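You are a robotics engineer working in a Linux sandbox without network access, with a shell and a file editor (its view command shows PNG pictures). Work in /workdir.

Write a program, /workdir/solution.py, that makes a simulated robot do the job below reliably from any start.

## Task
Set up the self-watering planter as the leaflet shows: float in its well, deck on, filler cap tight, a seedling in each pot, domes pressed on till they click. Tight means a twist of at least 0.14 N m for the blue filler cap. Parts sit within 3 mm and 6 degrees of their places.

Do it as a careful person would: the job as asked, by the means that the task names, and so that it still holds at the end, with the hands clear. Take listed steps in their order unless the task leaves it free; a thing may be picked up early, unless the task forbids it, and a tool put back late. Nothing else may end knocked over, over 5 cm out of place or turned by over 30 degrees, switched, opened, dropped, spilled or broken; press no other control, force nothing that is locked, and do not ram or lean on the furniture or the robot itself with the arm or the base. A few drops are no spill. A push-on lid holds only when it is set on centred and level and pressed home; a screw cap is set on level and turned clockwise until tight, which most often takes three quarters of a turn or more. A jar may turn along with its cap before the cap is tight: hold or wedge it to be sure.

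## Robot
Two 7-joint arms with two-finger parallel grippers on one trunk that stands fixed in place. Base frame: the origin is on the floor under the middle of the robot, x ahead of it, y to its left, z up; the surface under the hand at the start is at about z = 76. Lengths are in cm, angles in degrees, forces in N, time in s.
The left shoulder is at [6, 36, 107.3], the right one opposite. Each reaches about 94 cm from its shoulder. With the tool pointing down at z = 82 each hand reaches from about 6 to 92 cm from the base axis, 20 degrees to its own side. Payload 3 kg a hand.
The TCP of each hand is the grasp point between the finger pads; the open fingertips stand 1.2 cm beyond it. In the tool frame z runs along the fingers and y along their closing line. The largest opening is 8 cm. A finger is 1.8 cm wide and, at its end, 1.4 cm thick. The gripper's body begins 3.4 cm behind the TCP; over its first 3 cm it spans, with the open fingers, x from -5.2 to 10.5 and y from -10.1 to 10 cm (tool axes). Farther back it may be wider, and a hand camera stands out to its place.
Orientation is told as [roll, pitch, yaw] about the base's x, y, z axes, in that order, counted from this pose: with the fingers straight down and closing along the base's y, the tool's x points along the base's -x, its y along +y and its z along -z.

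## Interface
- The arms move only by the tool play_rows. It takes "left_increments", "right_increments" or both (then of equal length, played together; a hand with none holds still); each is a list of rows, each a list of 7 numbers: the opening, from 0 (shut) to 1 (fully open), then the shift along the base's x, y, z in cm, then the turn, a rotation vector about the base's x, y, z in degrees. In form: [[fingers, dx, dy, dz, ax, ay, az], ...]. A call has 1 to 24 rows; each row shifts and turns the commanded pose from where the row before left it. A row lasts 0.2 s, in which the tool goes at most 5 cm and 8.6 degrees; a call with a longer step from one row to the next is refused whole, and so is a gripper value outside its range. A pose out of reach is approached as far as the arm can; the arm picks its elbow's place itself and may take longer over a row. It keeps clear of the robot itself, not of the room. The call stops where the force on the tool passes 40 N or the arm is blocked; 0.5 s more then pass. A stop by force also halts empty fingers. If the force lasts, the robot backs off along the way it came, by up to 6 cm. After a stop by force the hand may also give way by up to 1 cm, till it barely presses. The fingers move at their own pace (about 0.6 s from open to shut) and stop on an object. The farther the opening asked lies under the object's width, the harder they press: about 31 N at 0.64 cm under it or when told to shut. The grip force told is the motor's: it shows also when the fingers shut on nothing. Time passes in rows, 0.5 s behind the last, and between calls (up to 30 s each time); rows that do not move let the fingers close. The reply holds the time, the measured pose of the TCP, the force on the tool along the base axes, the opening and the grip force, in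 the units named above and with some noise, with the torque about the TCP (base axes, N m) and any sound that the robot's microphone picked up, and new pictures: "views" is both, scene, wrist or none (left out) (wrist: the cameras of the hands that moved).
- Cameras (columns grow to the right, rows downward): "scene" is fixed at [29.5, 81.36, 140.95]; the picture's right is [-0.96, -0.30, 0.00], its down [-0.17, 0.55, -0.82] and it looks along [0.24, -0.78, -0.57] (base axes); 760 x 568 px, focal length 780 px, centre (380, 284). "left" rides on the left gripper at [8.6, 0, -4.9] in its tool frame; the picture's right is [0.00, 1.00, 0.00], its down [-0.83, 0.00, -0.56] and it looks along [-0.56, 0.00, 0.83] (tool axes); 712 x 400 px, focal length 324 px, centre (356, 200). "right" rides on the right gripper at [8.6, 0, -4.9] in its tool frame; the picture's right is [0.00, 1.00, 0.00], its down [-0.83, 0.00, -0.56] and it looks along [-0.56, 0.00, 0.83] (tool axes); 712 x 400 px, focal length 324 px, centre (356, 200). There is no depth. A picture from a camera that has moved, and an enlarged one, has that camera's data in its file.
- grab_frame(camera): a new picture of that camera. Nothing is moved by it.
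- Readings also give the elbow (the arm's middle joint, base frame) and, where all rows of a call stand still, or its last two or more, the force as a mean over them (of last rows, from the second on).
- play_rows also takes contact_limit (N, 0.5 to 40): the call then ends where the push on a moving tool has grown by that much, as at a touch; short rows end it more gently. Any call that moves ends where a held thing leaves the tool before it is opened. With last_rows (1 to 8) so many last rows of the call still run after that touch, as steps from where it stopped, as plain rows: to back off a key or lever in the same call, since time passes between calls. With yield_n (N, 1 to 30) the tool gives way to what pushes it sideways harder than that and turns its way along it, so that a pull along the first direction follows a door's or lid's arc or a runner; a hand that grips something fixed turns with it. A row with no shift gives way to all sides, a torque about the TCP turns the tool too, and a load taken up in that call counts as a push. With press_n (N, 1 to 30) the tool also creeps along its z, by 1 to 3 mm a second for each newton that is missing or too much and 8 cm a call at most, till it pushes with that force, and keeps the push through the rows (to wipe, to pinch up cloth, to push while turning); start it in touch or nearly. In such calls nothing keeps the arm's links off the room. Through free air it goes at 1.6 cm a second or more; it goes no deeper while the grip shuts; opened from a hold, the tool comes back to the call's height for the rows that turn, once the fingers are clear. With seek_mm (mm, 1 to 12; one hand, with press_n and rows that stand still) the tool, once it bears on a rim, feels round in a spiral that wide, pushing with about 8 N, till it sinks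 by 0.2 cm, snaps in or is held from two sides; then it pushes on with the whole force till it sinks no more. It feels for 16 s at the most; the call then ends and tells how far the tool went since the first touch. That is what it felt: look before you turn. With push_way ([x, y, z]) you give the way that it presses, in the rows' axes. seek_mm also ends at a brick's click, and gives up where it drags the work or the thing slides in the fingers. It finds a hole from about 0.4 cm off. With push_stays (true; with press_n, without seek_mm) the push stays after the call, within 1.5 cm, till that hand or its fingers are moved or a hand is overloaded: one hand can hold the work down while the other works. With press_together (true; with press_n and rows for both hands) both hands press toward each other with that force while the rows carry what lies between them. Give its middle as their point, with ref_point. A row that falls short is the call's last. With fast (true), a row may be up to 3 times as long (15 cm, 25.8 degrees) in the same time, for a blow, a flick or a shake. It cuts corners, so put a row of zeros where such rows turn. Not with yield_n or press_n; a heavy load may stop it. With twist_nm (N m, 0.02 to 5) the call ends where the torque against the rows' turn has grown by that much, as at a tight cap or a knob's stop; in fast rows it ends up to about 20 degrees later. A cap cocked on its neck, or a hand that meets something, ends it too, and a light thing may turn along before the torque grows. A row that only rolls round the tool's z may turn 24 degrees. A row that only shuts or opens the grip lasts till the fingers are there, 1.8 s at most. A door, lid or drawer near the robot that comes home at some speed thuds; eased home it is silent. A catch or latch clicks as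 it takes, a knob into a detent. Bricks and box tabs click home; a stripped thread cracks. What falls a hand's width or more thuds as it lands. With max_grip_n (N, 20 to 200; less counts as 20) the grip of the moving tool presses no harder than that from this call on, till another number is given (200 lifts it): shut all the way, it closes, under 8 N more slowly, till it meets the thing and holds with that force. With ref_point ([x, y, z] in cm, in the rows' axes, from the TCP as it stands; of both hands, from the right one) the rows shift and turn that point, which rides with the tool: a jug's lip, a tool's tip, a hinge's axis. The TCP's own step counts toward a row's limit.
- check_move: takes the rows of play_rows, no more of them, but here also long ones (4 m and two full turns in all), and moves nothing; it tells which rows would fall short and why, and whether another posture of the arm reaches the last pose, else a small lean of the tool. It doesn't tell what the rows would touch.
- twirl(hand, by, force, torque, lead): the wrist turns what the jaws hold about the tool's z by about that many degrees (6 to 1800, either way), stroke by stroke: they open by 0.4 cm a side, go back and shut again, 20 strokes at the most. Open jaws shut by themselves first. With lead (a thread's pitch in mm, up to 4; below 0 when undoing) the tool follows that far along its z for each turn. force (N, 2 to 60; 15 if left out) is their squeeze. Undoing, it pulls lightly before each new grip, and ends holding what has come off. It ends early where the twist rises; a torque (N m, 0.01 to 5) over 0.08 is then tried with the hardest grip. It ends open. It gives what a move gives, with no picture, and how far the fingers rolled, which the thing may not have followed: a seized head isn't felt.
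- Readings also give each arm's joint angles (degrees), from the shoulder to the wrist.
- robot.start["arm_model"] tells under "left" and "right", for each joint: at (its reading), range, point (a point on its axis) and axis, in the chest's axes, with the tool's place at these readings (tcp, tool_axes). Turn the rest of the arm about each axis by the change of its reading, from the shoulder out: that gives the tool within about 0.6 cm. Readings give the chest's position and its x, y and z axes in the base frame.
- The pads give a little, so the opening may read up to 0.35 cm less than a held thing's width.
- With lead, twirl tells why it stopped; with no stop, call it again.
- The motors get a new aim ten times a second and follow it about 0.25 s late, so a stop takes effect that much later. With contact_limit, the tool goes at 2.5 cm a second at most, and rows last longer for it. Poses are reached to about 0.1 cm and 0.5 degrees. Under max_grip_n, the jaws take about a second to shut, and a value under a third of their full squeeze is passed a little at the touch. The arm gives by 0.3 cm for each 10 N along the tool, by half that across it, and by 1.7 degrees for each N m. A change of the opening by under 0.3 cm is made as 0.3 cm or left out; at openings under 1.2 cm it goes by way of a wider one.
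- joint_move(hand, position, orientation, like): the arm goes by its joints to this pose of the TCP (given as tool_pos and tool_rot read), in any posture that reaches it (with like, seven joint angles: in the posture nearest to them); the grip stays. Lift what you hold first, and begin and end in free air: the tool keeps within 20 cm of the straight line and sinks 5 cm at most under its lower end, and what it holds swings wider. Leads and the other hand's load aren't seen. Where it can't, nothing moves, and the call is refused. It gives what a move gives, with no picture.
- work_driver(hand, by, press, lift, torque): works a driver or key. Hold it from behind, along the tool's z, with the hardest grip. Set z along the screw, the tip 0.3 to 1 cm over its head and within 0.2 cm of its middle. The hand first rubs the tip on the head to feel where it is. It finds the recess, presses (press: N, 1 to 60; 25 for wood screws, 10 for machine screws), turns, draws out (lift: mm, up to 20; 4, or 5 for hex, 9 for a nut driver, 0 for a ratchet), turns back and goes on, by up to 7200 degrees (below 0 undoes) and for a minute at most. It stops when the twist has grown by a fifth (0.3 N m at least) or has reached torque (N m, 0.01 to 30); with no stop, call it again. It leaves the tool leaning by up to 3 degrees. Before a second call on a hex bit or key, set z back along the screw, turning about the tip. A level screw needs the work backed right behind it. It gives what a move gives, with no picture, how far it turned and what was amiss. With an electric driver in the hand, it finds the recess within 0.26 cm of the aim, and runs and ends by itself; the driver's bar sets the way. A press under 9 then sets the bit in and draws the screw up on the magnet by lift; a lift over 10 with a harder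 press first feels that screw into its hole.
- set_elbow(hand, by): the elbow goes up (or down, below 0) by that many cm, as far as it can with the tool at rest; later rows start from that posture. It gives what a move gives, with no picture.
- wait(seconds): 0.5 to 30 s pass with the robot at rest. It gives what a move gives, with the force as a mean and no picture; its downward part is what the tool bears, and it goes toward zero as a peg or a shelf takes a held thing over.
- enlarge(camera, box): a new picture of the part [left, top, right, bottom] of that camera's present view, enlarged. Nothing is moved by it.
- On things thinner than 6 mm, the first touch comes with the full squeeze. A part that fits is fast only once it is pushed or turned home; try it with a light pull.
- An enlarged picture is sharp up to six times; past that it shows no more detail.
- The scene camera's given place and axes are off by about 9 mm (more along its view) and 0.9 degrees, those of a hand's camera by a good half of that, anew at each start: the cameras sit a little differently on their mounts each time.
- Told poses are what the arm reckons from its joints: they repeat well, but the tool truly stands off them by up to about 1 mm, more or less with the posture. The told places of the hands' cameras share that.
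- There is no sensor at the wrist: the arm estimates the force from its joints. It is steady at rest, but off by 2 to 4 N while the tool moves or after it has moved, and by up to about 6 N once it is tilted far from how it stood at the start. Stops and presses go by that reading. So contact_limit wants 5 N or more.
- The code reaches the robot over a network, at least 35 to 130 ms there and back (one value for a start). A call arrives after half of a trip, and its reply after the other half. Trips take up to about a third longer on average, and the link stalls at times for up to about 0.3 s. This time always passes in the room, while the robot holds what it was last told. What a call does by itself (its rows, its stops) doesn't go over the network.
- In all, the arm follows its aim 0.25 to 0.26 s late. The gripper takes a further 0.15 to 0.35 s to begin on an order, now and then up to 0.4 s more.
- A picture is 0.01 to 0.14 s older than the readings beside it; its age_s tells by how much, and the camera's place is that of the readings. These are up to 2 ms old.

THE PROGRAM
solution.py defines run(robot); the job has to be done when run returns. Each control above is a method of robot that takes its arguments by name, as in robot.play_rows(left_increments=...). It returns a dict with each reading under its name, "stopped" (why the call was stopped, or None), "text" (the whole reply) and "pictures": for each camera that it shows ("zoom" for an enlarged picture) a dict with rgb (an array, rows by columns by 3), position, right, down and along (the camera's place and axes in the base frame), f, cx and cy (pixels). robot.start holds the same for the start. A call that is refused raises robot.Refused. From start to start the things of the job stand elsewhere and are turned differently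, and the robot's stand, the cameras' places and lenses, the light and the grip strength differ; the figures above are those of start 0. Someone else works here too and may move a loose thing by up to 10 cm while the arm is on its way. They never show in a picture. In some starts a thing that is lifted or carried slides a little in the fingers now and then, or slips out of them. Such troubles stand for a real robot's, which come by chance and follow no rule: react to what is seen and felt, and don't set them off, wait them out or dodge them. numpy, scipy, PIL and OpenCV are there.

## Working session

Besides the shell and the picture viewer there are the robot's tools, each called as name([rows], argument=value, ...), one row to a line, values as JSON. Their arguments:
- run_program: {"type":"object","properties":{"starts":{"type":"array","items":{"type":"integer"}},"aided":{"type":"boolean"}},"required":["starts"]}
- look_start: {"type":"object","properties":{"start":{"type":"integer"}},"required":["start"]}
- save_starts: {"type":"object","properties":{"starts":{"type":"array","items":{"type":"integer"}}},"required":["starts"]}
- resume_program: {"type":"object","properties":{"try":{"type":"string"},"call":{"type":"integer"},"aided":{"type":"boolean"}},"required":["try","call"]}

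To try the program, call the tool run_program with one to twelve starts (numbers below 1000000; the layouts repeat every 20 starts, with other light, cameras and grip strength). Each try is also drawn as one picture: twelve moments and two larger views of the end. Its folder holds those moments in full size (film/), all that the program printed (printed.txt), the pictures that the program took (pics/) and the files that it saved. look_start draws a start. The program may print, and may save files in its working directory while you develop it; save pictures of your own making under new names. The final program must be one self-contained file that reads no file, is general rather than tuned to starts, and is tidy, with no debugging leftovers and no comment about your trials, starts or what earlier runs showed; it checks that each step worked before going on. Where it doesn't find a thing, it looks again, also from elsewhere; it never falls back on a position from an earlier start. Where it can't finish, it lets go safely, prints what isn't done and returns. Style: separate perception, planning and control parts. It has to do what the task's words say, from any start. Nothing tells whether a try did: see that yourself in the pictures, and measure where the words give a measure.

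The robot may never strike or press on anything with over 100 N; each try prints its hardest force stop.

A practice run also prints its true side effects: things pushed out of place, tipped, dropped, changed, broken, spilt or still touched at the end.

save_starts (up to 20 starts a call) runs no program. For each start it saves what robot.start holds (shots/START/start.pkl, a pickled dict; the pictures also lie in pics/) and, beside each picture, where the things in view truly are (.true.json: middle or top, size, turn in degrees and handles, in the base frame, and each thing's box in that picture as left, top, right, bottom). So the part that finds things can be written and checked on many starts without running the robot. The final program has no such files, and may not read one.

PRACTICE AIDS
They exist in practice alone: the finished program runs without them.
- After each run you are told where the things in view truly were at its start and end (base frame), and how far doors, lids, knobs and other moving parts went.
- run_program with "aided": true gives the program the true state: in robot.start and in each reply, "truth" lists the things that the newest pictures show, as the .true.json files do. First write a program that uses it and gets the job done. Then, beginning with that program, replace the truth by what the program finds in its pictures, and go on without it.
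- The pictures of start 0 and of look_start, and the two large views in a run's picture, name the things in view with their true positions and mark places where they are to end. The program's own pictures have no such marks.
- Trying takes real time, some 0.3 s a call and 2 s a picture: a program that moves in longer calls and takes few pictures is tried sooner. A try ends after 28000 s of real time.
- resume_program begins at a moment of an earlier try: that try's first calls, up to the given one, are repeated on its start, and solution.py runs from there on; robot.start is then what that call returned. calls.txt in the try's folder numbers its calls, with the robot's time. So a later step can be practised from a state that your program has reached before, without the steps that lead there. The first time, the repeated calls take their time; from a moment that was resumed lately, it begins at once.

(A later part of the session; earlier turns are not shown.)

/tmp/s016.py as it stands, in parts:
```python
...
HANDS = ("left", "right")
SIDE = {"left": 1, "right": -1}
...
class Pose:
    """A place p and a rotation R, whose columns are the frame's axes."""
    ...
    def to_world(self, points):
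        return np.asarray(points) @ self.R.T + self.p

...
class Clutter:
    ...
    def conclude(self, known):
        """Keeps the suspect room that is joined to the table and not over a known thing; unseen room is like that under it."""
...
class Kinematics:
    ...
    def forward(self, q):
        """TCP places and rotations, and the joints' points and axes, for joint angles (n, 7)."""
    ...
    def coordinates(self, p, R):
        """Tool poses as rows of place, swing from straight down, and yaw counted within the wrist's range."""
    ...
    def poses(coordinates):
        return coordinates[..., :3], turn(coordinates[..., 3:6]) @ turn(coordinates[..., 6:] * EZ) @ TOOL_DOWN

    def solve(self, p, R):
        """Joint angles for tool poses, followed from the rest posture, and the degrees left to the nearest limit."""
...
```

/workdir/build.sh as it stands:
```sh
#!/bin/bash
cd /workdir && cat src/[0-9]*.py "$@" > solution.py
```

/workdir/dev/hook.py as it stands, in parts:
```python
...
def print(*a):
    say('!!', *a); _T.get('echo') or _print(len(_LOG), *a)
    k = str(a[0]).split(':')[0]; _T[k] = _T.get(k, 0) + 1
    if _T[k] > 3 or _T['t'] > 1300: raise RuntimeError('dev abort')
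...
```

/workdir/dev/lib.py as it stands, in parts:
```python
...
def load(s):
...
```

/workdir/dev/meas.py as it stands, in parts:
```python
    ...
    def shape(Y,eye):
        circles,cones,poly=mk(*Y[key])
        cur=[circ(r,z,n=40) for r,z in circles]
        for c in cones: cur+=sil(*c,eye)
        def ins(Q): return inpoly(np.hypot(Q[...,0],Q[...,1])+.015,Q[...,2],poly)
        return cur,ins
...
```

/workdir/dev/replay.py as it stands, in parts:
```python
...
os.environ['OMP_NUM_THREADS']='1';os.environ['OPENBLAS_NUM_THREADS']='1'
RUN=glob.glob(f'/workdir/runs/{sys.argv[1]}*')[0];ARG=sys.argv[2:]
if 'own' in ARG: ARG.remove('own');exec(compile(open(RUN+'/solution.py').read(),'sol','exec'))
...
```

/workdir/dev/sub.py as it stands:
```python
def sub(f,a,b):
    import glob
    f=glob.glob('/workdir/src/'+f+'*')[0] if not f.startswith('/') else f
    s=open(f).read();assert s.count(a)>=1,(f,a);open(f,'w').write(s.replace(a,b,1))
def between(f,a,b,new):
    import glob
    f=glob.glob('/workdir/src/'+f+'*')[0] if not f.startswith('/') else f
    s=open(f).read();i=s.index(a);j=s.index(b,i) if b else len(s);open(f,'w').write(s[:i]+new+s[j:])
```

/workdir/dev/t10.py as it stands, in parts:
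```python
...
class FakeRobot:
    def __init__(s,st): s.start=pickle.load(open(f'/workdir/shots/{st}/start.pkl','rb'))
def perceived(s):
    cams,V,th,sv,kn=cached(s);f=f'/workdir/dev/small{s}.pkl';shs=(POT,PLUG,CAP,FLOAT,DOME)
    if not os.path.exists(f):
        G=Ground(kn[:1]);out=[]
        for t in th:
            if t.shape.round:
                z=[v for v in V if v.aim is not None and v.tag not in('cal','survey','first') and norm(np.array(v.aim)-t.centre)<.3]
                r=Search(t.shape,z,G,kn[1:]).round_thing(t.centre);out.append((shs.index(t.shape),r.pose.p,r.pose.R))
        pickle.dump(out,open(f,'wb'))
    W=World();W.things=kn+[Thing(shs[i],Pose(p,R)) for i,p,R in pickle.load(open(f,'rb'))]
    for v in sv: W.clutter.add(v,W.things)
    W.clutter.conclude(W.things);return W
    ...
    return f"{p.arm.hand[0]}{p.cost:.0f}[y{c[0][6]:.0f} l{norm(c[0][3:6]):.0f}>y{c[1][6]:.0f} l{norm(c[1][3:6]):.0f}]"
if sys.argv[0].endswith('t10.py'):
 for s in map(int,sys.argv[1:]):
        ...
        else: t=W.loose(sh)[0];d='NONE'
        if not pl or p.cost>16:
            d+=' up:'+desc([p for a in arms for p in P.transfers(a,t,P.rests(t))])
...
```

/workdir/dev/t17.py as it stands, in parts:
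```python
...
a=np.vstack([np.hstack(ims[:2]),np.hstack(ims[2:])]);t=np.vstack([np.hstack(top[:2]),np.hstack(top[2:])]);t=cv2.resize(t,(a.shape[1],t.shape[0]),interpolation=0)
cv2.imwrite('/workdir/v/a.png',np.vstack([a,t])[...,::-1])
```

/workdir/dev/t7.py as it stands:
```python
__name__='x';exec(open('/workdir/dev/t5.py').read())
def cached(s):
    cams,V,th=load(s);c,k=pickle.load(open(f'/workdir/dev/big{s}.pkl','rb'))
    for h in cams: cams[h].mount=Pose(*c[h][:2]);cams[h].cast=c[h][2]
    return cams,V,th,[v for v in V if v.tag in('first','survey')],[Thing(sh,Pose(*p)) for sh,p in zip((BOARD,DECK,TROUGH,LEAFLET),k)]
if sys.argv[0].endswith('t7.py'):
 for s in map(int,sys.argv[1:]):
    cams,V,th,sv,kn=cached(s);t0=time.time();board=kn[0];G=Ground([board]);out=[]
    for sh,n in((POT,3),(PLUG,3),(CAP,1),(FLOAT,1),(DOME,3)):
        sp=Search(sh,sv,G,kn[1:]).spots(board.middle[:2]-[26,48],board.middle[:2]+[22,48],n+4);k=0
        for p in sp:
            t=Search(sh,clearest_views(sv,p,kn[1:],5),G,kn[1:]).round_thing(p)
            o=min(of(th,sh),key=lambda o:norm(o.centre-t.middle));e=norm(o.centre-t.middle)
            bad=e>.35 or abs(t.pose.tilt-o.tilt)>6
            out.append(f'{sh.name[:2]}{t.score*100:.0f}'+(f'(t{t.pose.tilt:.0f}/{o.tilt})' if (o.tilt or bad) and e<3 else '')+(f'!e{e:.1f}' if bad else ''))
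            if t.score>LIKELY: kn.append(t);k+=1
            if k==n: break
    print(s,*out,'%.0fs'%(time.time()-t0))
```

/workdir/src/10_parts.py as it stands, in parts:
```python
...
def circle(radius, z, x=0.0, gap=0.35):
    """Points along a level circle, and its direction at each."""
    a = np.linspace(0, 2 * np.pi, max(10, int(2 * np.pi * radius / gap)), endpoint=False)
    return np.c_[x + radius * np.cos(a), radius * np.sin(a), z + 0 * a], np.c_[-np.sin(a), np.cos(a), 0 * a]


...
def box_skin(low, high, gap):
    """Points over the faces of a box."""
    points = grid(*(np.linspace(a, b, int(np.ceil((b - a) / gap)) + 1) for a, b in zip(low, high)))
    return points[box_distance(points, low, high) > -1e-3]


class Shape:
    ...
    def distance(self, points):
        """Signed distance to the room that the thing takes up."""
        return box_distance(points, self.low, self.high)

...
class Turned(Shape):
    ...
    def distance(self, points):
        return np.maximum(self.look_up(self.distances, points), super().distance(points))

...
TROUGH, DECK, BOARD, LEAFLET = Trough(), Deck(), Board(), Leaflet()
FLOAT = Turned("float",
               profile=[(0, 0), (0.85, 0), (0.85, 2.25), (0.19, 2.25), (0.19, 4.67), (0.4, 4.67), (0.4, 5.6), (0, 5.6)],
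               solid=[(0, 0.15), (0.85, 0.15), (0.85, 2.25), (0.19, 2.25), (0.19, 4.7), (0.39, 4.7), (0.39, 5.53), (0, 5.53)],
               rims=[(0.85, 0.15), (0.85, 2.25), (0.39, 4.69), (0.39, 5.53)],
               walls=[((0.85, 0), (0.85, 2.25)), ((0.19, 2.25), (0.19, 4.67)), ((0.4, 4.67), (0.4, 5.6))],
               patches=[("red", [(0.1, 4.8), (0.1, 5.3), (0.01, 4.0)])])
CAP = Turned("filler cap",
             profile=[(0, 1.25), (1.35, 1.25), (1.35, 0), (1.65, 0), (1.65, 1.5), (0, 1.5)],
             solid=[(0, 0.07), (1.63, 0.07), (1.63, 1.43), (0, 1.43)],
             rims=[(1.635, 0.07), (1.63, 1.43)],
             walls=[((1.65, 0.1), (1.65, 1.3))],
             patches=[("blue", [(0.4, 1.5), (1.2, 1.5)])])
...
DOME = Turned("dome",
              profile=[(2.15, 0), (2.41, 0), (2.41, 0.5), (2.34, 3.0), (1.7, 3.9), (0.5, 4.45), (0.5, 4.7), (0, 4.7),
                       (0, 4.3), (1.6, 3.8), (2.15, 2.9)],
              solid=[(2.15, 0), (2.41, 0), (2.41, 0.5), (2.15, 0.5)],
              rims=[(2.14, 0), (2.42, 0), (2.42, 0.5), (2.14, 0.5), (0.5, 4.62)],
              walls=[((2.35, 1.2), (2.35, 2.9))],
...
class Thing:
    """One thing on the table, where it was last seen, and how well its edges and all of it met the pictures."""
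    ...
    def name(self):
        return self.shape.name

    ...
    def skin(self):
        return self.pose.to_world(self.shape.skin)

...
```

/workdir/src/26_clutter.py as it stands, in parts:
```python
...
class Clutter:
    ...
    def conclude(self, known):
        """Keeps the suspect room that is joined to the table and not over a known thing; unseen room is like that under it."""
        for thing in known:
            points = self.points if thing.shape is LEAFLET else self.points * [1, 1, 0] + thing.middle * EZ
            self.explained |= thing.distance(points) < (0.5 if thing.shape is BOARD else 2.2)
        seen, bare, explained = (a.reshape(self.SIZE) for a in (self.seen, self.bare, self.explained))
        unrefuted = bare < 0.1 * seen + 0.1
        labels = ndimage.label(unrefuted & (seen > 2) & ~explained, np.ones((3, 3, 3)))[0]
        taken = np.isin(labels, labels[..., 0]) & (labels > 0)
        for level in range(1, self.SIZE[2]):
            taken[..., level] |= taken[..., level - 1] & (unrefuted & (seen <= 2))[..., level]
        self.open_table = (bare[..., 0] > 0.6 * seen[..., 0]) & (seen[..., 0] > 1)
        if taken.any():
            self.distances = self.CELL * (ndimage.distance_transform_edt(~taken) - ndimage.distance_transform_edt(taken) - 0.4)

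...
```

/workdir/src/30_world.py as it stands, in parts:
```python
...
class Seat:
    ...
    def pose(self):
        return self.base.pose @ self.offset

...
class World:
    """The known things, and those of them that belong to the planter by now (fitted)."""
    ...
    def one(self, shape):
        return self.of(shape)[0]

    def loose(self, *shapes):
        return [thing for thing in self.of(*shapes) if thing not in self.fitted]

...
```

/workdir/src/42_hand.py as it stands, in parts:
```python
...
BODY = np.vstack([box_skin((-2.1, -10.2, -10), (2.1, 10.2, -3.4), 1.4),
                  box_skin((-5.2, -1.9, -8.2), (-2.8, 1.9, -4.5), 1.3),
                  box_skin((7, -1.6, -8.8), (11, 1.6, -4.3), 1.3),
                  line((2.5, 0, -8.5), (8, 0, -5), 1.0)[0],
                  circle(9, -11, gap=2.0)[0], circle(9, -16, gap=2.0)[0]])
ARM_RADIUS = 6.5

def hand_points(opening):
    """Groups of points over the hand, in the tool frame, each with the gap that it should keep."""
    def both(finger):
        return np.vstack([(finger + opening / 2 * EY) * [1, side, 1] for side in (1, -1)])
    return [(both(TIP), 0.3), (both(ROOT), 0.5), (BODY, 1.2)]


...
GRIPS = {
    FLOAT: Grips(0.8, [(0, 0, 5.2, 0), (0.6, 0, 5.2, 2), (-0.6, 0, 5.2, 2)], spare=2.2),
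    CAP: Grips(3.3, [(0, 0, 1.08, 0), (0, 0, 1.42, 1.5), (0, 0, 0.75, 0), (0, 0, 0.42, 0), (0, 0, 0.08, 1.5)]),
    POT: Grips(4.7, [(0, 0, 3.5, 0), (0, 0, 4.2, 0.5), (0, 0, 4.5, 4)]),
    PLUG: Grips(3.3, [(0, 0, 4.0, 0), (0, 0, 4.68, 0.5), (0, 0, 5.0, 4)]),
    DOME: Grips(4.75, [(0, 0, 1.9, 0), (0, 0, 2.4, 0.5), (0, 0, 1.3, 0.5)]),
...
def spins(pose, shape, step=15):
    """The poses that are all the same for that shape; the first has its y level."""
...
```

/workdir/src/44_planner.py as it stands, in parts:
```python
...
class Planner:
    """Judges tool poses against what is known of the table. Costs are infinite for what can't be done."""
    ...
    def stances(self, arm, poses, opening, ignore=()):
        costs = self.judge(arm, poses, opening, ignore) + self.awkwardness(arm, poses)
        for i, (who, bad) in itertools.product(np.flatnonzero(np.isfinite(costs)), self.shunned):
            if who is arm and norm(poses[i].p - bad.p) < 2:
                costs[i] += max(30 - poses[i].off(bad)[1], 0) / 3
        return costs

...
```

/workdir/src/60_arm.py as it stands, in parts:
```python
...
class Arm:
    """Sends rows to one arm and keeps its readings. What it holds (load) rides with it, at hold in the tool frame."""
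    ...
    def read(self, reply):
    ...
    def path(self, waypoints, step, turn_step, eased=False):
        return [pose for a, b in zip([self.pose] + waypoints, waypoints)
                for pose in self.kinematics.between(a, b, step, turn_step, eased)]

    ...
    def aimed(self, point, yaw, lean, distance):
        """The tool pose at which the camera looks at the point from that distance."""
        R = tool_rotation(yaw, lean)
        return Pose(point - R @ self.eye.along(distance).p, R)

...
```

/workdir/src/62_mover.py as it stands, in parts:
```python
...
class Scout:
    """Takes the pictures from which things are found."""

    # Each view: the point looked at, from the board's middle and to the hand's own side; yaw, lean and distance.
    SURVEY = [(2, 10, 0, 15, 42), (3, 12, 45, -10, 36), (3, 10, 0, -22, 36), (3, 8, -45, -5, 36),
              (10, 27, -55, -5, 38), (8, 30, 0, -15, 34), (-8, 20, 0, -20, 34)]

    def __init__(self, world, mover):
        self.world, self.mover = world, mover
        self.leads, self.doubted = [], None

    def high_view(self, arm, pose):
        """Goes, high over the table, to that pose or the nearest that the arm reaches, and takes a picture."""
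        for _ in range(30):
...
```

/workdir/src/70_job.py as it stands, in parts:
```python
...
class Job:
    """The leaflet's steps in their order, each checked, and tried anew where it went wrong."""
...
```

```bash
cd /workdir && sed -i "s/if not pl or p.cost>16:/if sh.round and (not pl or t.pose.tilt>45):/" dev/t10.py && cat > dev/t19.py <<'E'
"cost breakdown of the picks of right-side parts"
__name__='x';exec(open('/workdir/dev/t10.py').read().split("if sys.argv[0].endswith('t10")[0])
ims=[]
for s in map(int,sys.argv[1:]):
    W=perceived(s);r=FakeRobot(s);arms=[Arm(r,h) for h in HANDS];P=Planner(W);C=W.clutter;b=W.one(BOARD).middle;tr=W.one(TROUGH);W.fitted=[tr]
    K=8;D=C.distances;im=np.full(D.shape[:2]+(3,),255,np.uint8)
    for k,c in ((0,(255,210,210)),(4,(255,150,150)),(10,(220,60,60)),(22,(120,0,0))): im[D[:,:,k]<0]=c
    im=np.ascontiguousarray(cv2.resize(im,None,fx=K,fy=K,interpolation=0));px=lambda p:tuple(int(v) for v in (((p[:2]-C.LOW[:2])/1.5+.5)*K)[::-1])
    for t in W.things:
        for p in t.skin[::3]: cv2.circle(im,px(p),1,(0,140,0),-1)
    for t in W.loose(FLOAT,CAP,DOME):
        g=GRIPS[t.shape];poses=[a@q for q in g.poses for a in spins(t.pose,t.shape)];arm=arms[1];c=P.stances(arm,poses,g.opening);i=c.argmin();p=poses[i]
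        if c[i]<12: continue
        gs=[C.distance(p.to_world(pt)).min() for pt,_ in hand_points(g.opening)];q=arm.kinematics.solve(p.p[None],p.R[None])[0];J=arm.kinematics.forward(q)[2]
        links=np.stack([J[:,6],*(J[:,5]+s_*(J[:,3]-J[:,5]) for s_ in (0,.2,.4,.6))],1)[0];co=arm.kinematics.coordinates(p.p,p.R)
        print(s,t.name,(t.middle-b).round(1),'cost %.0f'%c[i],'yaw %.0f'%co[6],co[3:5].round(),'gaps',np.round(gs,1),(C.distance(links)-ARM_RADIUS).round(1),'q4 %.0f'%q[0,3])
        for w in p.to_world(BODY[::6]): cv2.circle(im,px(w),1,(0,0,255),-1)
    im=im[8*K:52*K,15*K:62*K][::-1,::-1].copy();cv2.putText(im,str(s),(4,20),0,.7,(0,0,0),2);ims.append(im)
while len(ims)%3: ims.append(ims[0]*0)
cv2.imwrite('/workdir/v/a.png',np.vstack([np.hstack(ims[i:i+3]) for i in range(0,len(ims),3)])[...,::-1])
E
python dev/t19.py 1 9 10 11 12 16
```

```text
1 float [15.3 -4.1  2.3] cost 93 yaw 195 [  8. -29.] gaps [-2.1 -2.1 -2.1] [-2.9  3.5  7.9 12.2 18. ] q4 110
1 dome [ 13.5 -23.4   1.9] cost 27 yaw 45 [ 14. -14.] gaps [ 4.8  4.8 -2.1] [ 1.   1.5  1.5  6.5 13.5] q4 114
1 filler cap [ -3.3 -26.4   1.4] cost 28 yaw 120 [-17. -10.] gaps [ 5.   5.9 -2.1] [ 1.   1.   8.4 15.  23.5] q4 140
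9 float [ 16.3 -13.3   2.4] cost 62 yaw 0 [ -0. -20.] gaps [ 0.9 -2.1 -2.1] [-1.5  9.7 14.7 19.6 21.7] q4 93
9 dome [ 15.2 -23.    1.9] cost 31 yaw 45 [ 14. -14.] gaps [ 2.8  2.8 -2.1] [ 0.4  5.1  8.9 12.1 16.4] q4 97
10 float [  2.4 -29.4   3.4] cost 15 yaw 120 [-35. -20.] gaps [0.9 2.4 1.5] [ 2.   5.1 11.2 18.6 25.6] q4 104
10 dome [ 15.2 -15.1   1.9] cost 49 yaw 15 [  5. -19.] gaps [ 1.5  0.9 -3.2] [-0.9  3.5  8.  10.4 16.6] q4 68
11 dome [ -8.9 -30.6   2.4] cost 27 yaw 4 [ 20. -19.] gaps [4.6 4.1 0.9] [-1.5  5.3 12.5 19.8 27.2] q4 133
11 dome [ 14.2 -23.4   2. ] cost 31 yaw 15 [  5. -19.] gaps [ 4.1  4.1 -2.1] [ 0.7  3.4  4.7  7.7 13.8] q4 91
11 filler cap [ 15.3 -17.    0.3] cost 68 yaw 210 [-0. -0.] gaps [ 2.4  0.9 -5.1] [-3.7  3.9  9.7  8.9 11. ] q4 59
12 float [  8.3 -31.9   2.4] cost 23 yaw 105 [-58. -16.] gaps [2.4 0.9 0.9] [ 1.6  7.7  9.1 11.6 14.7] q4 66
12 dome [ 16.1 -29.    1.9] cost 50 yaw -30 [-10. -17.] gaps [ 2.4  1.5 -4.3] [-0.9  0.5  1.8  4.6  9.5] q4 57
12 dome [ 13.2 -19.4   1.9] cost 36 yaw 0 [ -0. -20.] gaps [ 0.9  0.9 -2.1] [ 1.1  5.   6.3  7.  13.4] q4 67
16 float [ 12.  -32.    2.3] cost 26 yaw 135 [-21. -21.] gaps [2.4 2.8 0.9] [-0.9  0.4  2.5  8.6 16. ] q4 76
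16 dome [ 14.9 -21.4   1.8] cost 44 yaw 45 [ 14. -14.] gaps [ 2.   2.  -3.6] [-0.6  1.8  2.5  6.6 11.5] q4 58
```

View /workdir/v/a.png

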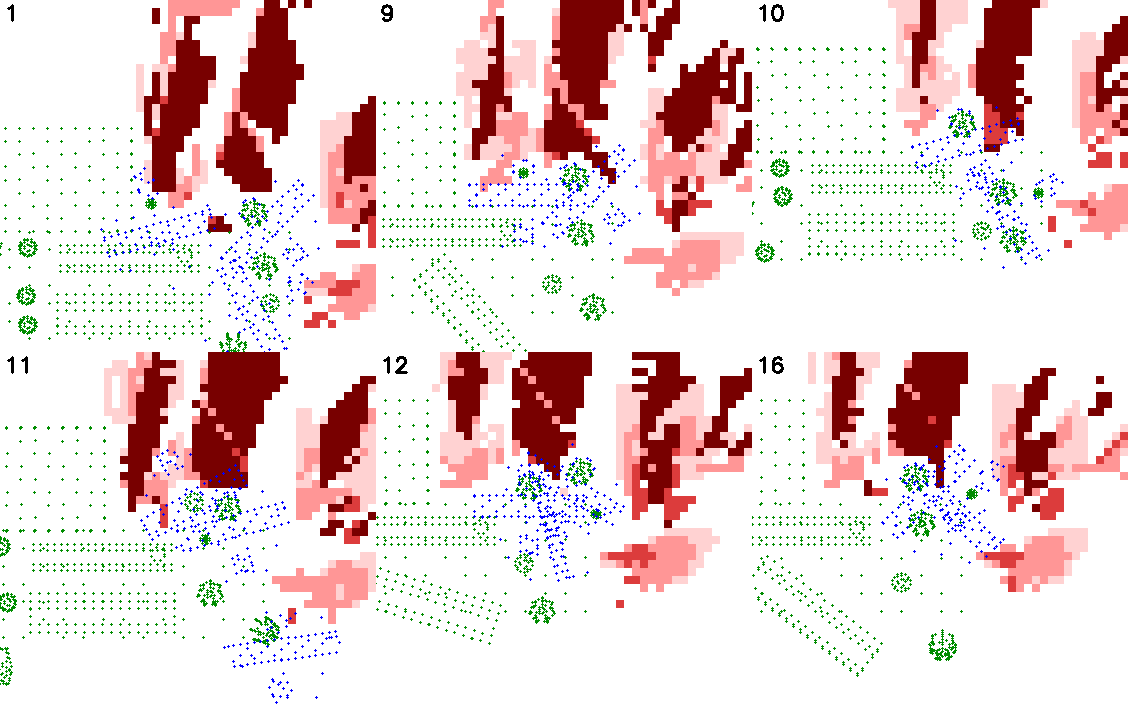

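```bash
cd /workdir && cat > dev/t20.py <<'E'
"draw the hand model into scene pictures"
__name__='x';exec(open('/workdir/dev/t10.py').read().split("if sys.argv[0].endswith('t10")[0])
ims=[]
for s in map(int,sys.argv[1:]):
    r=FakeRobot(s);pic=r.start['pictures']['scene'];im=np.ascontiguousarray(np.asarray(pic['rgb'])[...,:3]);A=np.c_[pic['right'],pic['down'],pic['along']]
    im=cv2.resize(im,None,fx=2,fy=2,interpolation=2)
    for h in HANDS:
        a=Arm(r,h);pts=np.vstack([circle(4.5,-11)[0],circle(4.5,-21)[0],box_skin((-3,0,-16),(3,9,-11),1.5)]);c=(a.pose.to_world(pts)-pic['position'])@A
        for u in 2*(pic['f']*c[:,:2]/c[:,2:]+[pic['cx'],pic['cy']]): cv2.circle(im,(int(u[0]),int(u[1])),1,(255,0,0),-1)
    ims.append(im[:500,:1100])
cv2.imwrite('/workdir/v/a.png',np.vstack(ims)[...,::-1])
E
python dev/t20.py 0 9
```

```text
(no output)
```

View /workdir/v/a.png

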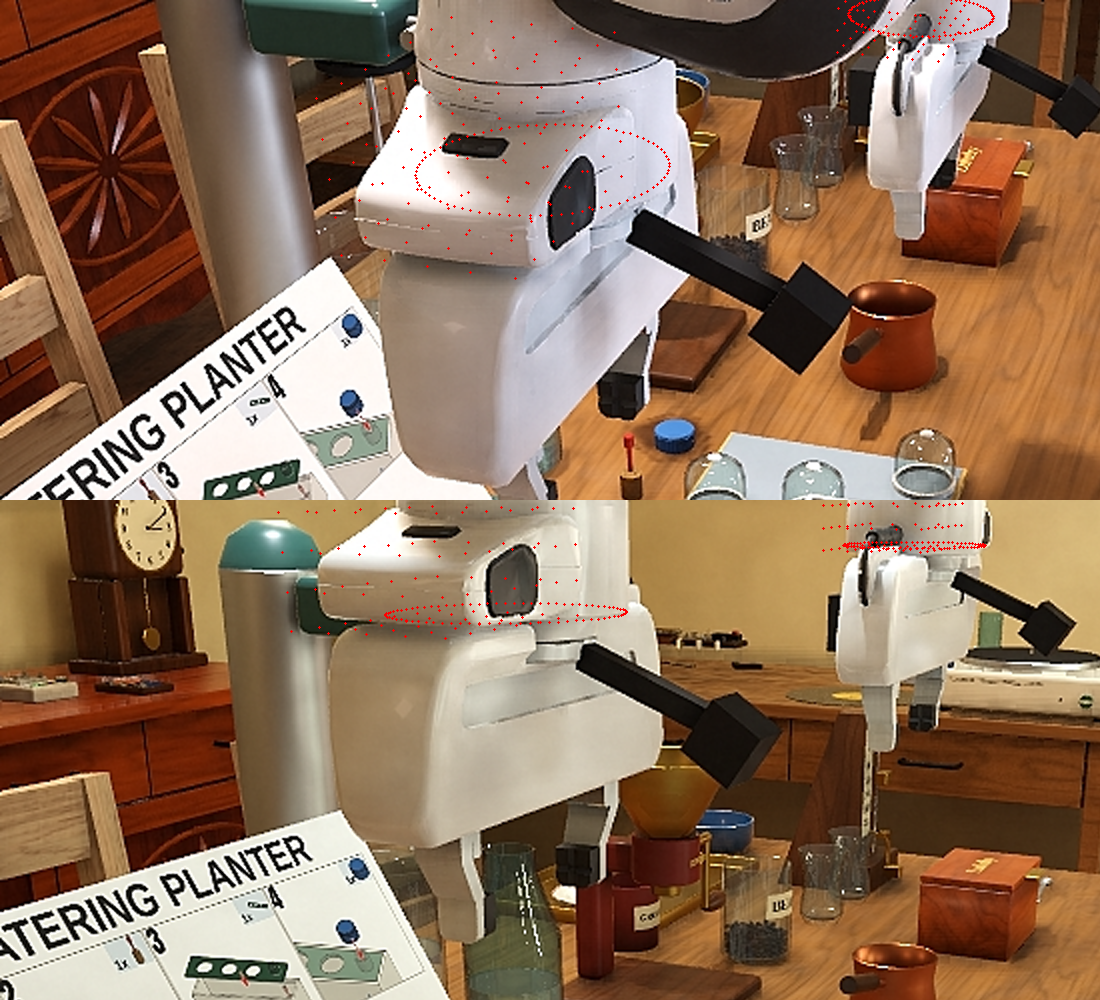

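```bash
cd /workdir && python - <<'E'
exec(open('/workdir/dev/sub.py').read())
sub('42','''                  circle(9, -11, gap=2.0)[0], circle(9, -16, gap=2.0)[0]])
ARM_RADIUS = 6.5''','''                  box_skin((-3.2, -9, -15), (3.2, 9, -10.5), 2.3),
                  *(circle(4.8, z, gap=1.5)[0] for z in (-11, -15, -19))])
ARM_RADIUS = 6.0''')
sub('62','''(8, 30, 0, -15, 34), (-8, 20, 0, -20, 34)]''','''(8, 30, 0, -15, 34), (-8, 20, 0, -20, 34),
              (11, 16, -145, -22, 34)]''')
sub('26','''        for level in range(1, self.SIZE[2]):
            taken[..., level] |= taken[..., level - 1] & (unrefuted & (seen <= 2))[..., level]
''','''        for level in range(1, self.SIZE[2]):
            stout = ndimage.binary_opening(taken[..., level - 1], np.ones((2, 2)))
            taken[..., level] |= stout & (unrefuted & (seen <= 2))[..., level]
''')
E
cat > dev/survey_only.py <<'E'

def _steps(self): yield "find the parts", self.scout.survey
Job.steps = _steps
E
./build.sh dev/hook.py dev/survey_only.py; python - <<'E'
__name__='x'
import sys;sys.argv=['x']
exec(open('/workdir/dev/t10.py').read().split("if sys.argv[0].endswith('t10")[0])
for s in (0,9,15,12):
    W=perceived(s);r=FakeRobot(s);b=W.one(BOARD).middle
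    for h in HANDS:
        a=Arm(r,h);side=SIDE[h];p=a.aimed(b+[11,side*16,0],-145*side,-22,34);q,room=a.kinematics.solve(p.p[None],p.R[None]);J=a.kinematics.forward(q)[2][0]
        print(s,h,'tcp',(p.p-b).round(1),'eye',((p@a.eye).p-b).round(1),'max x',(p.to_world(BODY)-b).max(0).round(1),'min z',(p.to_world(BODY)-b).min(0).round(1)[2],'j7',(J[6]-b).round(1),room.round(),W.one(LEAFLET).distance(p.to_world(BODY)).min().round(1))
E
```

```text
0 left tcp [11.9 16.6 25.5] eye [16.8 20.1 33.2] max x [19.8 25.3 44.9] min z 27.7 j7 [ 8.8 14.5 34.8] [48.] 7.5
0 right tcp [ 11.8 -16.5  25.3] eye [ 16.9 -20.   33.2] max x [19.8 -4.2 44.7] min z 27.5 j7 [  8.7 -14.4  34.6] [54.] 8.1
9 left tcp [12.  16.6 25.5] eye [16.9 20.1 33.2] max x [19.9 25.3 44.9] min z 27.7 j7 [ 8.9 14.4 34.7] [55.] 7.5
9 right tcp [ 11.8 -16.6  25.3] eye [ 16.8 -20.1  33.2] max x [19.8 -4.3 44.7] min z 27.5 j7 [  8.7 -14.4  34.6] [54.] 8.1
15 left tcp [12.  16.5 25.5] eye [16.9 20.1 33.2] max x [20.  25.3 44.9] min z 27.7 j7 [ 8.9 14.4 34.8] [30.] 7.4
15 right tcp [ 11.8 -16.6  25.3] eye [ 16.8 -20.2  33.2] max x [19.8 -4.3 44.7] min z 27.5 j7 [  8.7 -14.5  34.6] [51.] 8.1
12 left tcp [12.  16.6 25.5] eye [16.9 20.1 33.2] max x [20.  25.3 44.9] min z 27.7 j7 [ 9.  14.4 34.7] [34.] 7.4
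12 right tcp [ 11.9 -16.6  25.3] eye [ 16.9 -20.1  33.2] max x [19.8 -4.3 44.7] min z 27.5 j7 [  8.8 -14.5  34.5] [19.] 8.0
```

```bash
cd /workdir && sed -i 's/(11, 16, -145, -22, 34)/(10, 17, -145, -22, 34)/' src/62_mover.py && ./build.sh dev/hook.py dev/survey_only.py
```

```text
(no output)
```

run_program(starts=[1,9,10,11,12,16], aided=true)

```text
start 1: the program ran to its end; ended at 85 s after 72 calls; force stops 0; side effects: none; picture: runs/018_start1/film.png
truly, at the start (base frame, cm): white planter trough middle [51.3, -10.0, 80.0], turned -90.0 degrees; cork float middle [72.0, -14.1, 78.8], turned 16.0 degrees; green planter deck middle [62.3, -10.0, 79.3], turned -90.0 degrees; small clay pot middle [47.6, 16.7, 79.1], turned -144.0 degrees; basil seedling plug middle [49.3, 9.0, 80.4], turned -90.0 degrees; small clay pot middle [56.0, 19.7, 79.1], turned -81.0 degrees; basil seedling plug middle [54.7, 9.3, 80.4], turned 149.0 degrees; small clay pot middle [63.7, 16.2, 79.1], turned -90.0 degrees; basil seedling plug middle [63.7, 9.0, 80.4], turned -90.0 degrees; clear dome middle [44.8, -29.5, 79.0], turned -100.0 degrees; clear dome middle [70.2, -33.4, 78.3], turned -105.0 degrees; clear dome middle [60.2, -35.4, 79.4], turned -23.0 degrees; blue filler cap middle [53.4, -36.4, 77.8], turned 23.0 degrees; soda stand head middle [83.0, -18.0, 114.5], slid to 0.0 (shut 0.0, open 15.0); soda bottle middle [82.0, -31.0, 85.7], turned 90.0 degrees; planter leaflet middle [76.4, 10.6, 89.3], turned -90.0 degrees
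truly, at the end (base frame, cm): white planter trough middle [51.3, -10.0, 80.0], turned -90.0 degrees; cork float middle [72.0, -14.1, 78.8], turned 16.0 degrees; green planter deck middle [62.3, -10.0, 79.3], turned -90.0 degrees; small clay pot middle [47.6, 16.7, 79.1], turned -144.0 degrees; basil seedling plug middle [49.3, 9.0, 80.4], turned -90.0 degrees; small clay pot middle [56.0, 19.7, 79.1], turned -81.0 degrees; basil seedling plug middle [54.7, 9.3, 80.4], turned 149.0 degrees; small clay pot middle [63.7, 16.2, 79.1], turned -90.0 degrees; basil seedling plug middle [63.7, 9.0, 80.4], turned -90.0 degrees; clear dome middle [44.8, -29.5, 79.0], turned -100.0 degrees; clear dome middle [70.2, -33.4, 78.3], turned -105.0 degrees; clear dome middle [60.2, -35.4, 79.4], turned -23.0 degrees; blue filler cap middle [53.4, -36.4, 77.8], turned 23.0 degrees; lighter trigger middle [51.5, 55.6, 78.8], slid to -0.0 (shut 0.0, open 0.3); coffee pot middle [57.0, -51.3, 80.5], turned 90.0 degrees; candle lighter middle [51.3, 54.1, 77.2], turned -100.0 degrees
truly, parts that move: soda stand head slides from 0 (shut) to 150 (open) mm: 0 at the start, 0 to 0 on the way, 0 at the end; lighter trigger slides from 0 (shut) to 3 (open) mm: -0 at the start, -0 to -0 on the way, -0 at the end; coffee mill crank turns from 0 (shut) to 360 (open) degrees: 0 at the start, 0 to 0 on the way, 0 at the end
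72 The planter is set up.
calls 72 pictures 26 sim 85 real 154 cpu 23

start 9: the program ran to its end; ended at 89 s after 72 calls; force stops 0; side effects: none; picture: runs/018_start9/film.png
truly, at the start (base frame, cm): white planter trough middle [49.9, -4.4, 79.9], turned -140.0 degrees; cork float middle [77.9, -13.4, 78.8], turned 48.0 degrees; green planter deck middle [67.3, 0.0, 79.3], turned -90.0 degrees; small clay pot middle [54.3, 26.2, 79.1], turned -90.0 degrees; basil seedling plug middle [55.4, 20.0, 80.4], turned -40.0 degrees; small clay pot middle [61.2, 29.2, 79.1], turned 31.0 degrees; basil seedling plug middle [63.0, 20.2, 80.4], turned -6.0 degrees; small clay pot middle [68.7, 26.2, 79.1], turned -90.0 degrees; basil seedling plug middle [68.7, 19.0, 80.4], turned -90.0 degrees; clear dome middle [52.6, -26.5, 79.4], turned -15.0 degrees; clear dome middle [76.8, -23.1, 78.3], turned -27.0 degrees; clear dome middle [66.5, -24.2, 79.4], turned -95.0 degrees; blue filler cap middle [57.0, -18.8, 77.8], turned -90.0 degrees; planter leaflet middle [81.4, 20.6, 89.3], turned -90.0 degrees; soda stand head middle [88.0, -8.0, 114.5], slid to 0.0 (shut 0.0, open 15.0); potting work board middle [61.5, 0.0, 77.1], turned -90.0 degrees
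truly, at the end (base frame, cm): white planter trough middle [49.9, -4.4, 79.9], turned -140.0 degrees; cork float middle [77.9, -13.4, 78.8], turned 48.0 degrees; green planter deck middle [67.3, 0.0, 79.3], turned -90.0 degrees; small clay pot middle [54.3, 26.2, 79.1], turned -90.0 degrees; basil seedling plug middle [55.4, 20.0, 80.4], turned -40.0 degrees; small clay pot middle [61.2, 29.2, 79.1], turned 31.0 degrees; basil seedling plug middle [63.0, 20.2, 80.4], turned -6.0 degrees; small clay pot middle [68.7, 26.2, 79.1], turned -90.0 degrees; basil seedling plug middle [68.7, 19.0, 80.4], turned -90.0 degrees; clear dome middle [52.6, -26.5, 79.4], turned -15.0 degrees; clear dome middle [76.8, -23.1, 78.3], turned -27.0 degrees; clear dome middle [66.5, -24.2, 79.4], turned -95.0 degrees; blue filler cap middle [57.0, -18.8, 77.8], turned -90.0 degrees; coffee pot middle [62.0, -41.3, 80.5], turned 90.0 degrees; candle snuffer middle [62.7, 61.3, 78.2], turned -92.0 degrees
truly, parts that move: soda stand head slides from 0 (shut) to 150 (open) mm: 0 at the start, 0 to 0 on the way, 0 at the end; coffee mill crank turns from 0 (shut) to 360 (open) degrees: 0 at the start, 0 to 0 on the way, 0 at the end
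72 The planter is set up.
calls 72 pictures 26 sim 89 real 141 cpu 22

start 10: the program ran to its end; ended at 85 s after 72 calls; force stops 0; side effects: none; picture: runs/018_start10/film.png
truly, at the start (base frame, cm): white planter trough middle [66.3, -10.0, 80.0], turned -90.0 degrees; cork float middle [74.1, -39.5, 79.9], turned 2.0 degrees; green planter deck middle [77.3, -10.0, 79.3], turned -90.0 degrees; small clay pot middle [62.7, 18.4, 79.1], turned -127.0 degrees; basil seedling plug middle [62.8, 11.8, 80.4], turned -93.0 degrees; small clay pot middle [71.5, 16.2, 79.1], turned -90.0 degrees; basil seedling plug middle [73.4, 8.5, 80.4], turned -50.0 degrees; small clay pot middle [77.7, 19.1, 79.1], turned 12.0 degrees; basil seedling plug middle [78.7, 9.0, 80.4], turned -90.0 degrees; clear dome middle [65.3, -34.7, 79.4], turned 92.0 degrees; clear dome middle [86.9, -25.2, 78.3], turned -81.0 degrees; clear dome middle [74.2, -32.9, 79.4], turned 159.0 degrees; blue filler cap middle [67.0, -28.8, 77.8], turned -90.0 degrees; planter leaflet middle [91.4, 10.6, 89.3], turned -90.0 degrees; candle snuffer middle [72.7, 51.3, 78.2], turned -92.0 degrees; lighter trigger middle [66.6, 55.5, 78.8], slid to -0.0 (shut 0.0, open 0.3)
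truly, at the end (base frame, cm): white planter trough middle [66.3, -10.0, 80.0], turned -90.0 degrees; cork float middle [74.1, -39.5, 79.9], turned 2.0 degrees; green planter deck middle [77.3, -10.0, 79.3], turned -90.0 degrees; small clay pot middle [62.7, 18.4, 79.1], turned -127.0 degrees; basil seedling plug middle [62.8, 11.8, 80.4], turned -93.0 degrees; small clay pot middle [71.5, 16.2, 79.1], turned -90.0 degrees; basil seedling plug middle [73.4, 8.5, 80.4], turned -50.0 degrees; small clay pot middle [77.7, 19.1, 79.1], turned 12.0 degrees; basil seedling plug middle [78.7, 9.0, 80.4], turned -90.0 degrees; clear dome middle [65.3, -34.7, 79.4], turned 92.0 degrees; clear dome middle [86.9, -25.2, 78.3], turned -81.0 degrees; clear dome middle [74.2, -32.9, 79.4], turned 159.0 degrees; blue filler cap middle [67.0, -28.8, 77.8], turned -90.0 degrees; candle lighter middle [66.3, 54.1, 77.2], turned -100.0 degrees; coffee pot middle [72.0, -51.3, 80.5], turned 90.0 degrees
truly, parts that move: lighter trigger slides from 0 (shut) to 3 (open) mm: -0 at the start, -0 to -0 on the way, -0 at the end; coffee mill crank turns from 0 (shut) to 360 (open) degrees: 0 at the start, 0 to 0 on the way, 0 at the end
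72 The planter is set up.
calls 72 pictures 26 sim 85 real 140 cpu 22

start 11: the program ran to its end; ended at 88 s after 72 calls; force stops 0; side effects: none; picture: runs/018_start11/film.png
truly, at the start (base frame, cm): white planter trough middle [61.3, -5.0, 80.0], turned -90.0 degrees; cork float middle [75.0, -24.3, 79.9], turned -109.0 degrees; green planter deck middle [72.3, -5.0, 79.3], turned -90.0 degrees; small clay pot middle [58.0, 23.2, 79.1], turned 127.0 degrees; basil seedling plug middle [51.3, 13.7, 77.6], turned -110.0 degrees; small clay pot middle [66.8, 23.8, 79.1], turned 65.0 degrees; basil seedling plug middle [63.2, 12.8, 80.4], turned 64.0 degrees; small clay pot middle [73.7, 21.2, 79.1], turned -90.0 degrees; basil seedling plug middle [73.7, 14.0, 80.4], turned -90.0 degrees; clear dome middle [57.7, -35.7, 79.0], turned -93.0 degrees; clear dome middle [64.9, -25.2, 79.4], turned 88.0 degrees; clear dome middle [80.9, -28.6, 78.3], turned -67.0 degrees; blue filler cap middle [82.0, -22.2, 76.7], turned -84.0 degrees; potting work board middle [66.5, -5.0, 77.1], turned -90.0 degrees; coffee pot middle [67.0, -46.3, 80.5], turned 90.0 degrees; planter leaflet middle [86.4, 15.6, 89.3], turned -90.0 degrees
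truly, at the end (base frame, cm): white planter trough middle [61.3, -5.0, 80.0], turned -90.0 degrees; cork float middle [75.0, -24.3, 79.9], turned -109.0 degrees; green planter deck middle [72.3, -5.0, 79.3], turned -90.0 degrees; small clay pot middle [58.0, 23.2, 79.1], turned 127.0 degrees; basil seedling plug middle [51.3, 13.7, 77.6], turned -110.0 degrees; small clay pot middle [66.8, 23.8, 79.1], turned 65.0 degrees; basil seedling plug middle [63.2, 12.8, 80.4], turned 64.0 degrees; small clay pot middle [73.7, 21.2, 79.1], turned -90.0 degrees; basil seedling plug middle [73.7, 14.0, 80.4], turned -90.0 degrees; clear dome middle [57.7, -35.7, 79.0], turned -93.0 degrees; clear dome middle [64.9, -25.2, 79.4], turned 88.0 degrees; clear dome middle [80.9, -28.6, 78.3], turned -67.0 degrees; blue filler cap middle [82.0, -22.2, 76.7], turned -84.0 degrees; lighter trigger middle [61.5, 60.6, 78.8], slid to -0.0 (shut 0.0, open 0.3); coffee pot middle [67.0, -46.3, 80.5], turned 90.0 degrees; candle lighter middle [61.3, 59.1, 77.2], turned -100.0 degrees
truly, parts that move: lighter trigger slides from 0 (shut) to 3 (open) mm: -0 at the start, -0 to -0 on the way, -0 at the end; soda stand head slides from 0 (shut) to 150 (open) mm: 0 at the start, 0 to 0 on the way, 0 at the end; soda siphon stand gas button slides from 0 (shut) to 6 (open) mm: -0 at the start, -0 to -0 on the way, -0 at the end; coffee mill crank turns from 0 (shut) to 360 (open) degrees: 0 at the start, 0 to 0 on the way, 0 at the end
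72 The planter is set up.
calls 72 pictures 26 sim 88 real 162 cpu 27

start 12: the program ran to its end; ended at 85 s after 72 calls; force stops 0; side effects: none; picture: runs/018_start12/film.png
truly, at the start (base frame, cm): white planter trough middle [63.1, 4.9, 80.0], turned -107.0 degrees; cork float middle [79.9, -27.0, 78.8], turned 103.0 degrees; green planter deck middle [77.3, 5.0, 79.3], turned -90.0 degrees; small clay pot middle [62.5, 32.5, 79.1], turned -124.0 degrees; basil seedling plug middle [64.3, 24.0, 80.4], turned -90.0 degrees; small clay pot middle [74.1, 38.9, 78.0], turned -18.0 degrees; basil seedling plug middle [71.5, 24.0, 80.4], turned -90.0 degrees; small clay pot middle [78.7, 31.2, 79.1], turned -90.0 degrees; basil seedling plug middle [76.9, 21.8, 80.4], turned -3.0 degrees; clear dome middle [61.8, -16.9, 79.4], turned -47.0 degrees; clear dome middle [87.7, -24.0, 78.3], turned 133.0 degrees; clear dome middle [84.9, -14.5, 78.3], turned -29.0 degrees; blue filler cap middle [70.6, -13.5, 77.8], turned 55.0 degrees; coffee pot middle [72.0, -36.3, 80.5], turned 90.0 degrees; soda stand head middle [98.0, -3.0, 114.5], slid to 0.0 (shut 0.0, open 15.0); soda siphon stand gas button middle [98.0, -3.0, 117.0], slid to -0.0 (shut 0.0, open 0.6)
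truly, at the end (base frame, cm): white planter trough middle [63.1, 4.9, 80.0], turned -107.0 degrees; cork float middle [79.9, -27.0, 78.8], turned 103.0 degrees; green planter deck middle [77.3, 5.0, 79.3], turned -90.0 degrees; small clay pot middle [62.5, 32.5, 79.1], turned -124.0 degrees; basil seedling plug middle [64.3, 24.0, 80.4], turned -90.0 degrees; small clay pot middle [74.1, 38.9, 78.0], turned -18.0 degrees; basil seedling plug middle [71.5, 24.0, 80.4], turned -90.0 degrees; small clay pot middle [78.7, 31.2, 79.1], turned -90.0 degrees; basil seedling plug middle [76.9, 21.8, 80.4], turned -3.0 degrees; clear dome middle [61.8, -16.9, 79.4], turned -47.0 degrees; clear dome middle [87.7, -24.0, 78.3], turned 133.0 degrees; clear dome middle [84.9, -14.5, 78.3], turned -29.0 degrees; blue filler cap middle [70.6, -13.5, 77.8], turned 55.0 degrees
truly, parts that move: soda stand head slides from 0 (shut) to 150 (open) mm: 0 at the start, 0 to 0 on the way, 0 at the end; soda siphon stand gas button slides from 0 (shut) to 6 (open) mm: -0 at the start, -0 to -0 on the way, -0 at the end; coffee mill crank turns from 0 (shut) to 360 (open) degrees: 0 at the start, 0 to 0 on the way, 0 at the end
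72 The planter is set up.
calls 72 pictures 26 sim 85 real 160 cpu 23

start 16: the program ran to its end; ended at 86 s after 72 calls; force stops 0; side effects: none; picture: runs/018_start16/film.png
truly, at the start (base frame, cm): white planter trough middle [60.8, 2.8, 79.9], turned -127.0 degrees; cork float middle [83.6, -27.0, 78.8], turned -9.0 degrees; green planter deck middle [77.3, 5.0, 79.3], turned -90.0 degrees; small clay pot middle [65.9, 38.0, 78.0], turned 4.0 degrees; basil seedling plug middle [56.4, 24.0, 77.6], turned -112.0 degrees; small clay pot middle [72.7, 27.8, 79.1], turned -86.0 degrees; basil seedling plug middle [69.6, 21.2, 80.4], turned 0.0 degrees; small clay pot middle [77.1, 38.7, 78.0], turned 1.0 degrees; basil seedling plug middle [78.7, 24.0, 80.4], turned -90.0 degrees; clear dome middle [54.7, -21.5, 78.3], turned 165.0 degrees; clear dome middle [78.1, -17.6, 79.4], turned -115.0 degrees; clear dome middle [86.5, -16.4, 78.3], turned 99.0 degrees; blue filler cap middle [67.0, -13.8, 77.8], turned -90.0 degrees; coffee pot middle [72.0, -36.3, 80.5], turned 90.0 degrees; planter leaflet middle [91.4, 25.6, 89.3], turned -90.0 degrees; potting work board middle [71.5, 5.0, 77.1], turned -90.0 degrees
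truly, at the end (base frame, cm): white planter trough middle [60.8, 2.8, 79.9], turned -127.0 degrees; cork float middle [83.6, -27.0, 78.8], turned -9.0 degrees; green planter deck middle [77.3, 5.0, 79.3], turned -90.0 degrees; small clay pot middle [65.9, 38.0, 78.0], turned 4.0 degrees; basil seedling plug middle [56.4, 24.0, 77.6], turned -112.0 degrees; small clay pot middle [72.7, 27.8, 79.1], turned -86.0 degrees; basil seedling plug middle [69.6, 21.2, 80.4], turned 0.0 degrees; small clay pot middle [77.1, 38.7, 78.0], turned 1.0 degrees; basil seedling plug middle [78.7, 24.0, 80.4], turned -90.0 degrees; clear dome middle [54.7, -21.5, 78.3], turned 165.0 degrees; clear dome middle [78.1, -17.6, 79.4], turned -115.0 degrees; clear dome middle [86.5, -16.4, 78.3], turned 99.0 degrees; blue filler cap middle [67.0, -13.8, 77.8], turned -90.0 degrees
truly, parts that move: soda stand head slides from 0 (shut) to 150 (open) mm: 0 at the start, 0 to 0 on the way, 0 at the end; coffee mill crank turns from 0 (shut) to 360 (open) degrees: 0 at the start, 0 to 0 on the way, 0 at the end
72 The planter is set up.
calls 72 pictures 26 sim 86 real 157 cpu 32
```

```bash
cd /workdir && cat > dev/mkworld.py <<'E'
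"store the world after the survey of a run"
import sys,copyreg
for run in sys.argv[1:]:
    g={'__name__':'x'};sys.argv=['x',run,'quiet','73'];exec(open('/workdir/dev/replay.py').read(),g)
    W=g['STATE']['job'].world;names={id(v):k for k,v in g.items() if k.isupper()}
    g['pickle'].dump(([(names[id(t.shape)],t.pose.p,t.pose.R) for t in W.things],W.clutter.seen,W.clutter.bare),open('/workdir/dev/w%s.pkl'%run.split('start')[1],'wb'))
    print(run,[(t.name[:2],round(t.score,2)) for t in W.things])
E
(python dev/mkworld.py 018_start1/ >/dev/null 2>&1; true); sed -i "s#RUN=glob.glob(f'/workdir/runs/{sys.argv\[1\]}\*')\[0\]#RUN=sorted(glob.glob(f'/workdir/runs/{sys.argv[1]}*'))[0]#" dev/replay.py; rm -f dev/w1*.pkl
(python dev/mkworld.py 018_start1 018_start9 018_start10 > /tmp/a0 2>&1 & python dev/mkworld.py 018_start11 018_start12 018_start16 > /tmp/a1 2>&1; wait); cat /tmp/a0 /tmp/a1 | cut -c1-250
python - <<'E'
exec(open('/workdir/dev/sub.py').read())
sub('/workdir/dev/t10.py','def perceived(s):\n','''def perceived(s):
    if os.path.exists(f'/workdir/dev/w{s}.pkl'):
        th,seen,bare=pickle.load(open(f'/workdir/dev/w{s}.pkl','rb'));W=World();W.things=[Thing(globals()[n],Pose(p,R)) for n,p,R in th]
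        W.clutter.seen,W.clutter.bare=seen,bare;W.clutter.conclude(W.things);return W
''')
E
python dev/t19.py 1 9 10 11 12 16
```

```text
018_start1 [('wo', 0.65), ('de', 0.68), ('tr', 0.81), ('le', 0.72), ('po', 0.85), ('po', 0.84), ('po', 0.83), ('se', 0.79), ('se', 0.79), ('se', 0.76), ('fi', 0.84), ('fl', 0.75), ('do', 0.86), ('do', 0.81), ('do', 0.81)]
018_start9 [('wo', 0.69), ('de', 0.6), ('tr', 0.82), ('le', 0.75), ('po', 0.86), ('po', 0.85), ('po', 0.85), ('se', 0.84), ('se', 0.81), ('se', 0.78), ('fi', 0.85), ('fl', 0.75), ('do', 0.88), ('do', 0.84), ('do', 0.82)]
018_start10 [('wo', 0.66), ('de', 0.73), ('tr', 0.81), ('le', 0.72), ('po', 0.85), ('po', 0.84), ('po', 0.84), ('se', 0.82), ('se', 0.81), ('se', 0.77), ('fi', 0.81), ('fl', 0.77), ('do', 0.88), ('do', 0.83), ('do', 0.8)]
018_start11 [('wo', 0.63), ('de', 0.59), ('tr', 0.78), ('le', 0.67), ('po', 0.82), ('po', 0.81), ('po', 0.81), ('se', 0.79), ('se', 0.73), ('se', 0.61), ('fi', 0.83), ('fl', 0.76), ('do', 0.84), ('do', 0.82), ('do', 0.81)]
018_start12 [('wo', 0.68), ('de', 0.51), ('tr', 0.83), ('le', 0.77), ('po', 0.87), ('po', 0.84), ('po', 0.78), ('se', 0.81), ('se', 0.81), ('se', 0.8), ('fi', 0.83), ('fl', 0.73), ('do', 0.88), ('do', 0.86), ('do', 0.82)]
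018_start16 [('wo', 0.74), ('de', 0.69), ('tr', 0.8), ('le', 0.72), ('po', 0.81), ('po', 0.75), ('po', 0.74), ('se', 0.73), ('se', 0.66), ('se', 0.59), ('fi', 0.81), ('fl', 0.74), ('do', 0.84), ('do', 0.82), ('do', 0.82)]
1 float [15.4 -4.1  2.4] cost 69 yaw -75 [48. 13.] gaps [ 0.9  0.9 -2.7] [-4.5 -2.1  5.4 12.  16.9] q4 83
9 float [ 16.3 -13.3   2.4] cost 51 yaw 165 [ -8. -29.] gaps [ 0.9 -2.1 -2.1] [ 0.7 10.   9.4 13.5 18.5] q4 92
10 dome [ 15.2 -15.2   1.9] cost 36 yaw 180 [ -0. -30.] gaps [ 1.5  0.9 -2.1] [ 1.2  8.5  7.9 11.5 16.3] q4 75
11 filler cap [ 15.4 -17.1   0.3] cost 60 yaw -45 [ 0. -0.] gaps [ 0.9  0.9 -2.7] [-3.2  5.5 12.9 17.3 20.6] q4 59
12 dome [ 13.3 -19.5   1.9] cost 16 yaw -15 [ -5. -19.] gaps [0.9 2.  0.9] [ 2.1  8.7  9.3 10.  15.7] q4 64
12 dome [ 16.1 -29.    1.9] cost 42 yaw -15 [ -5. -19.] gaps [ 2.4  1.5 -2.1] [-1.  -0.2  2.4  6.6 12. ] q4 61
16 dome [ 14.8 -21.4   1.8] cost 31 yaw 45 [ 14. -14.] gaps [ 1.5  1.5 -2.1] [ 1.   2.6  2.3  7.5 12.7] q4 58
```

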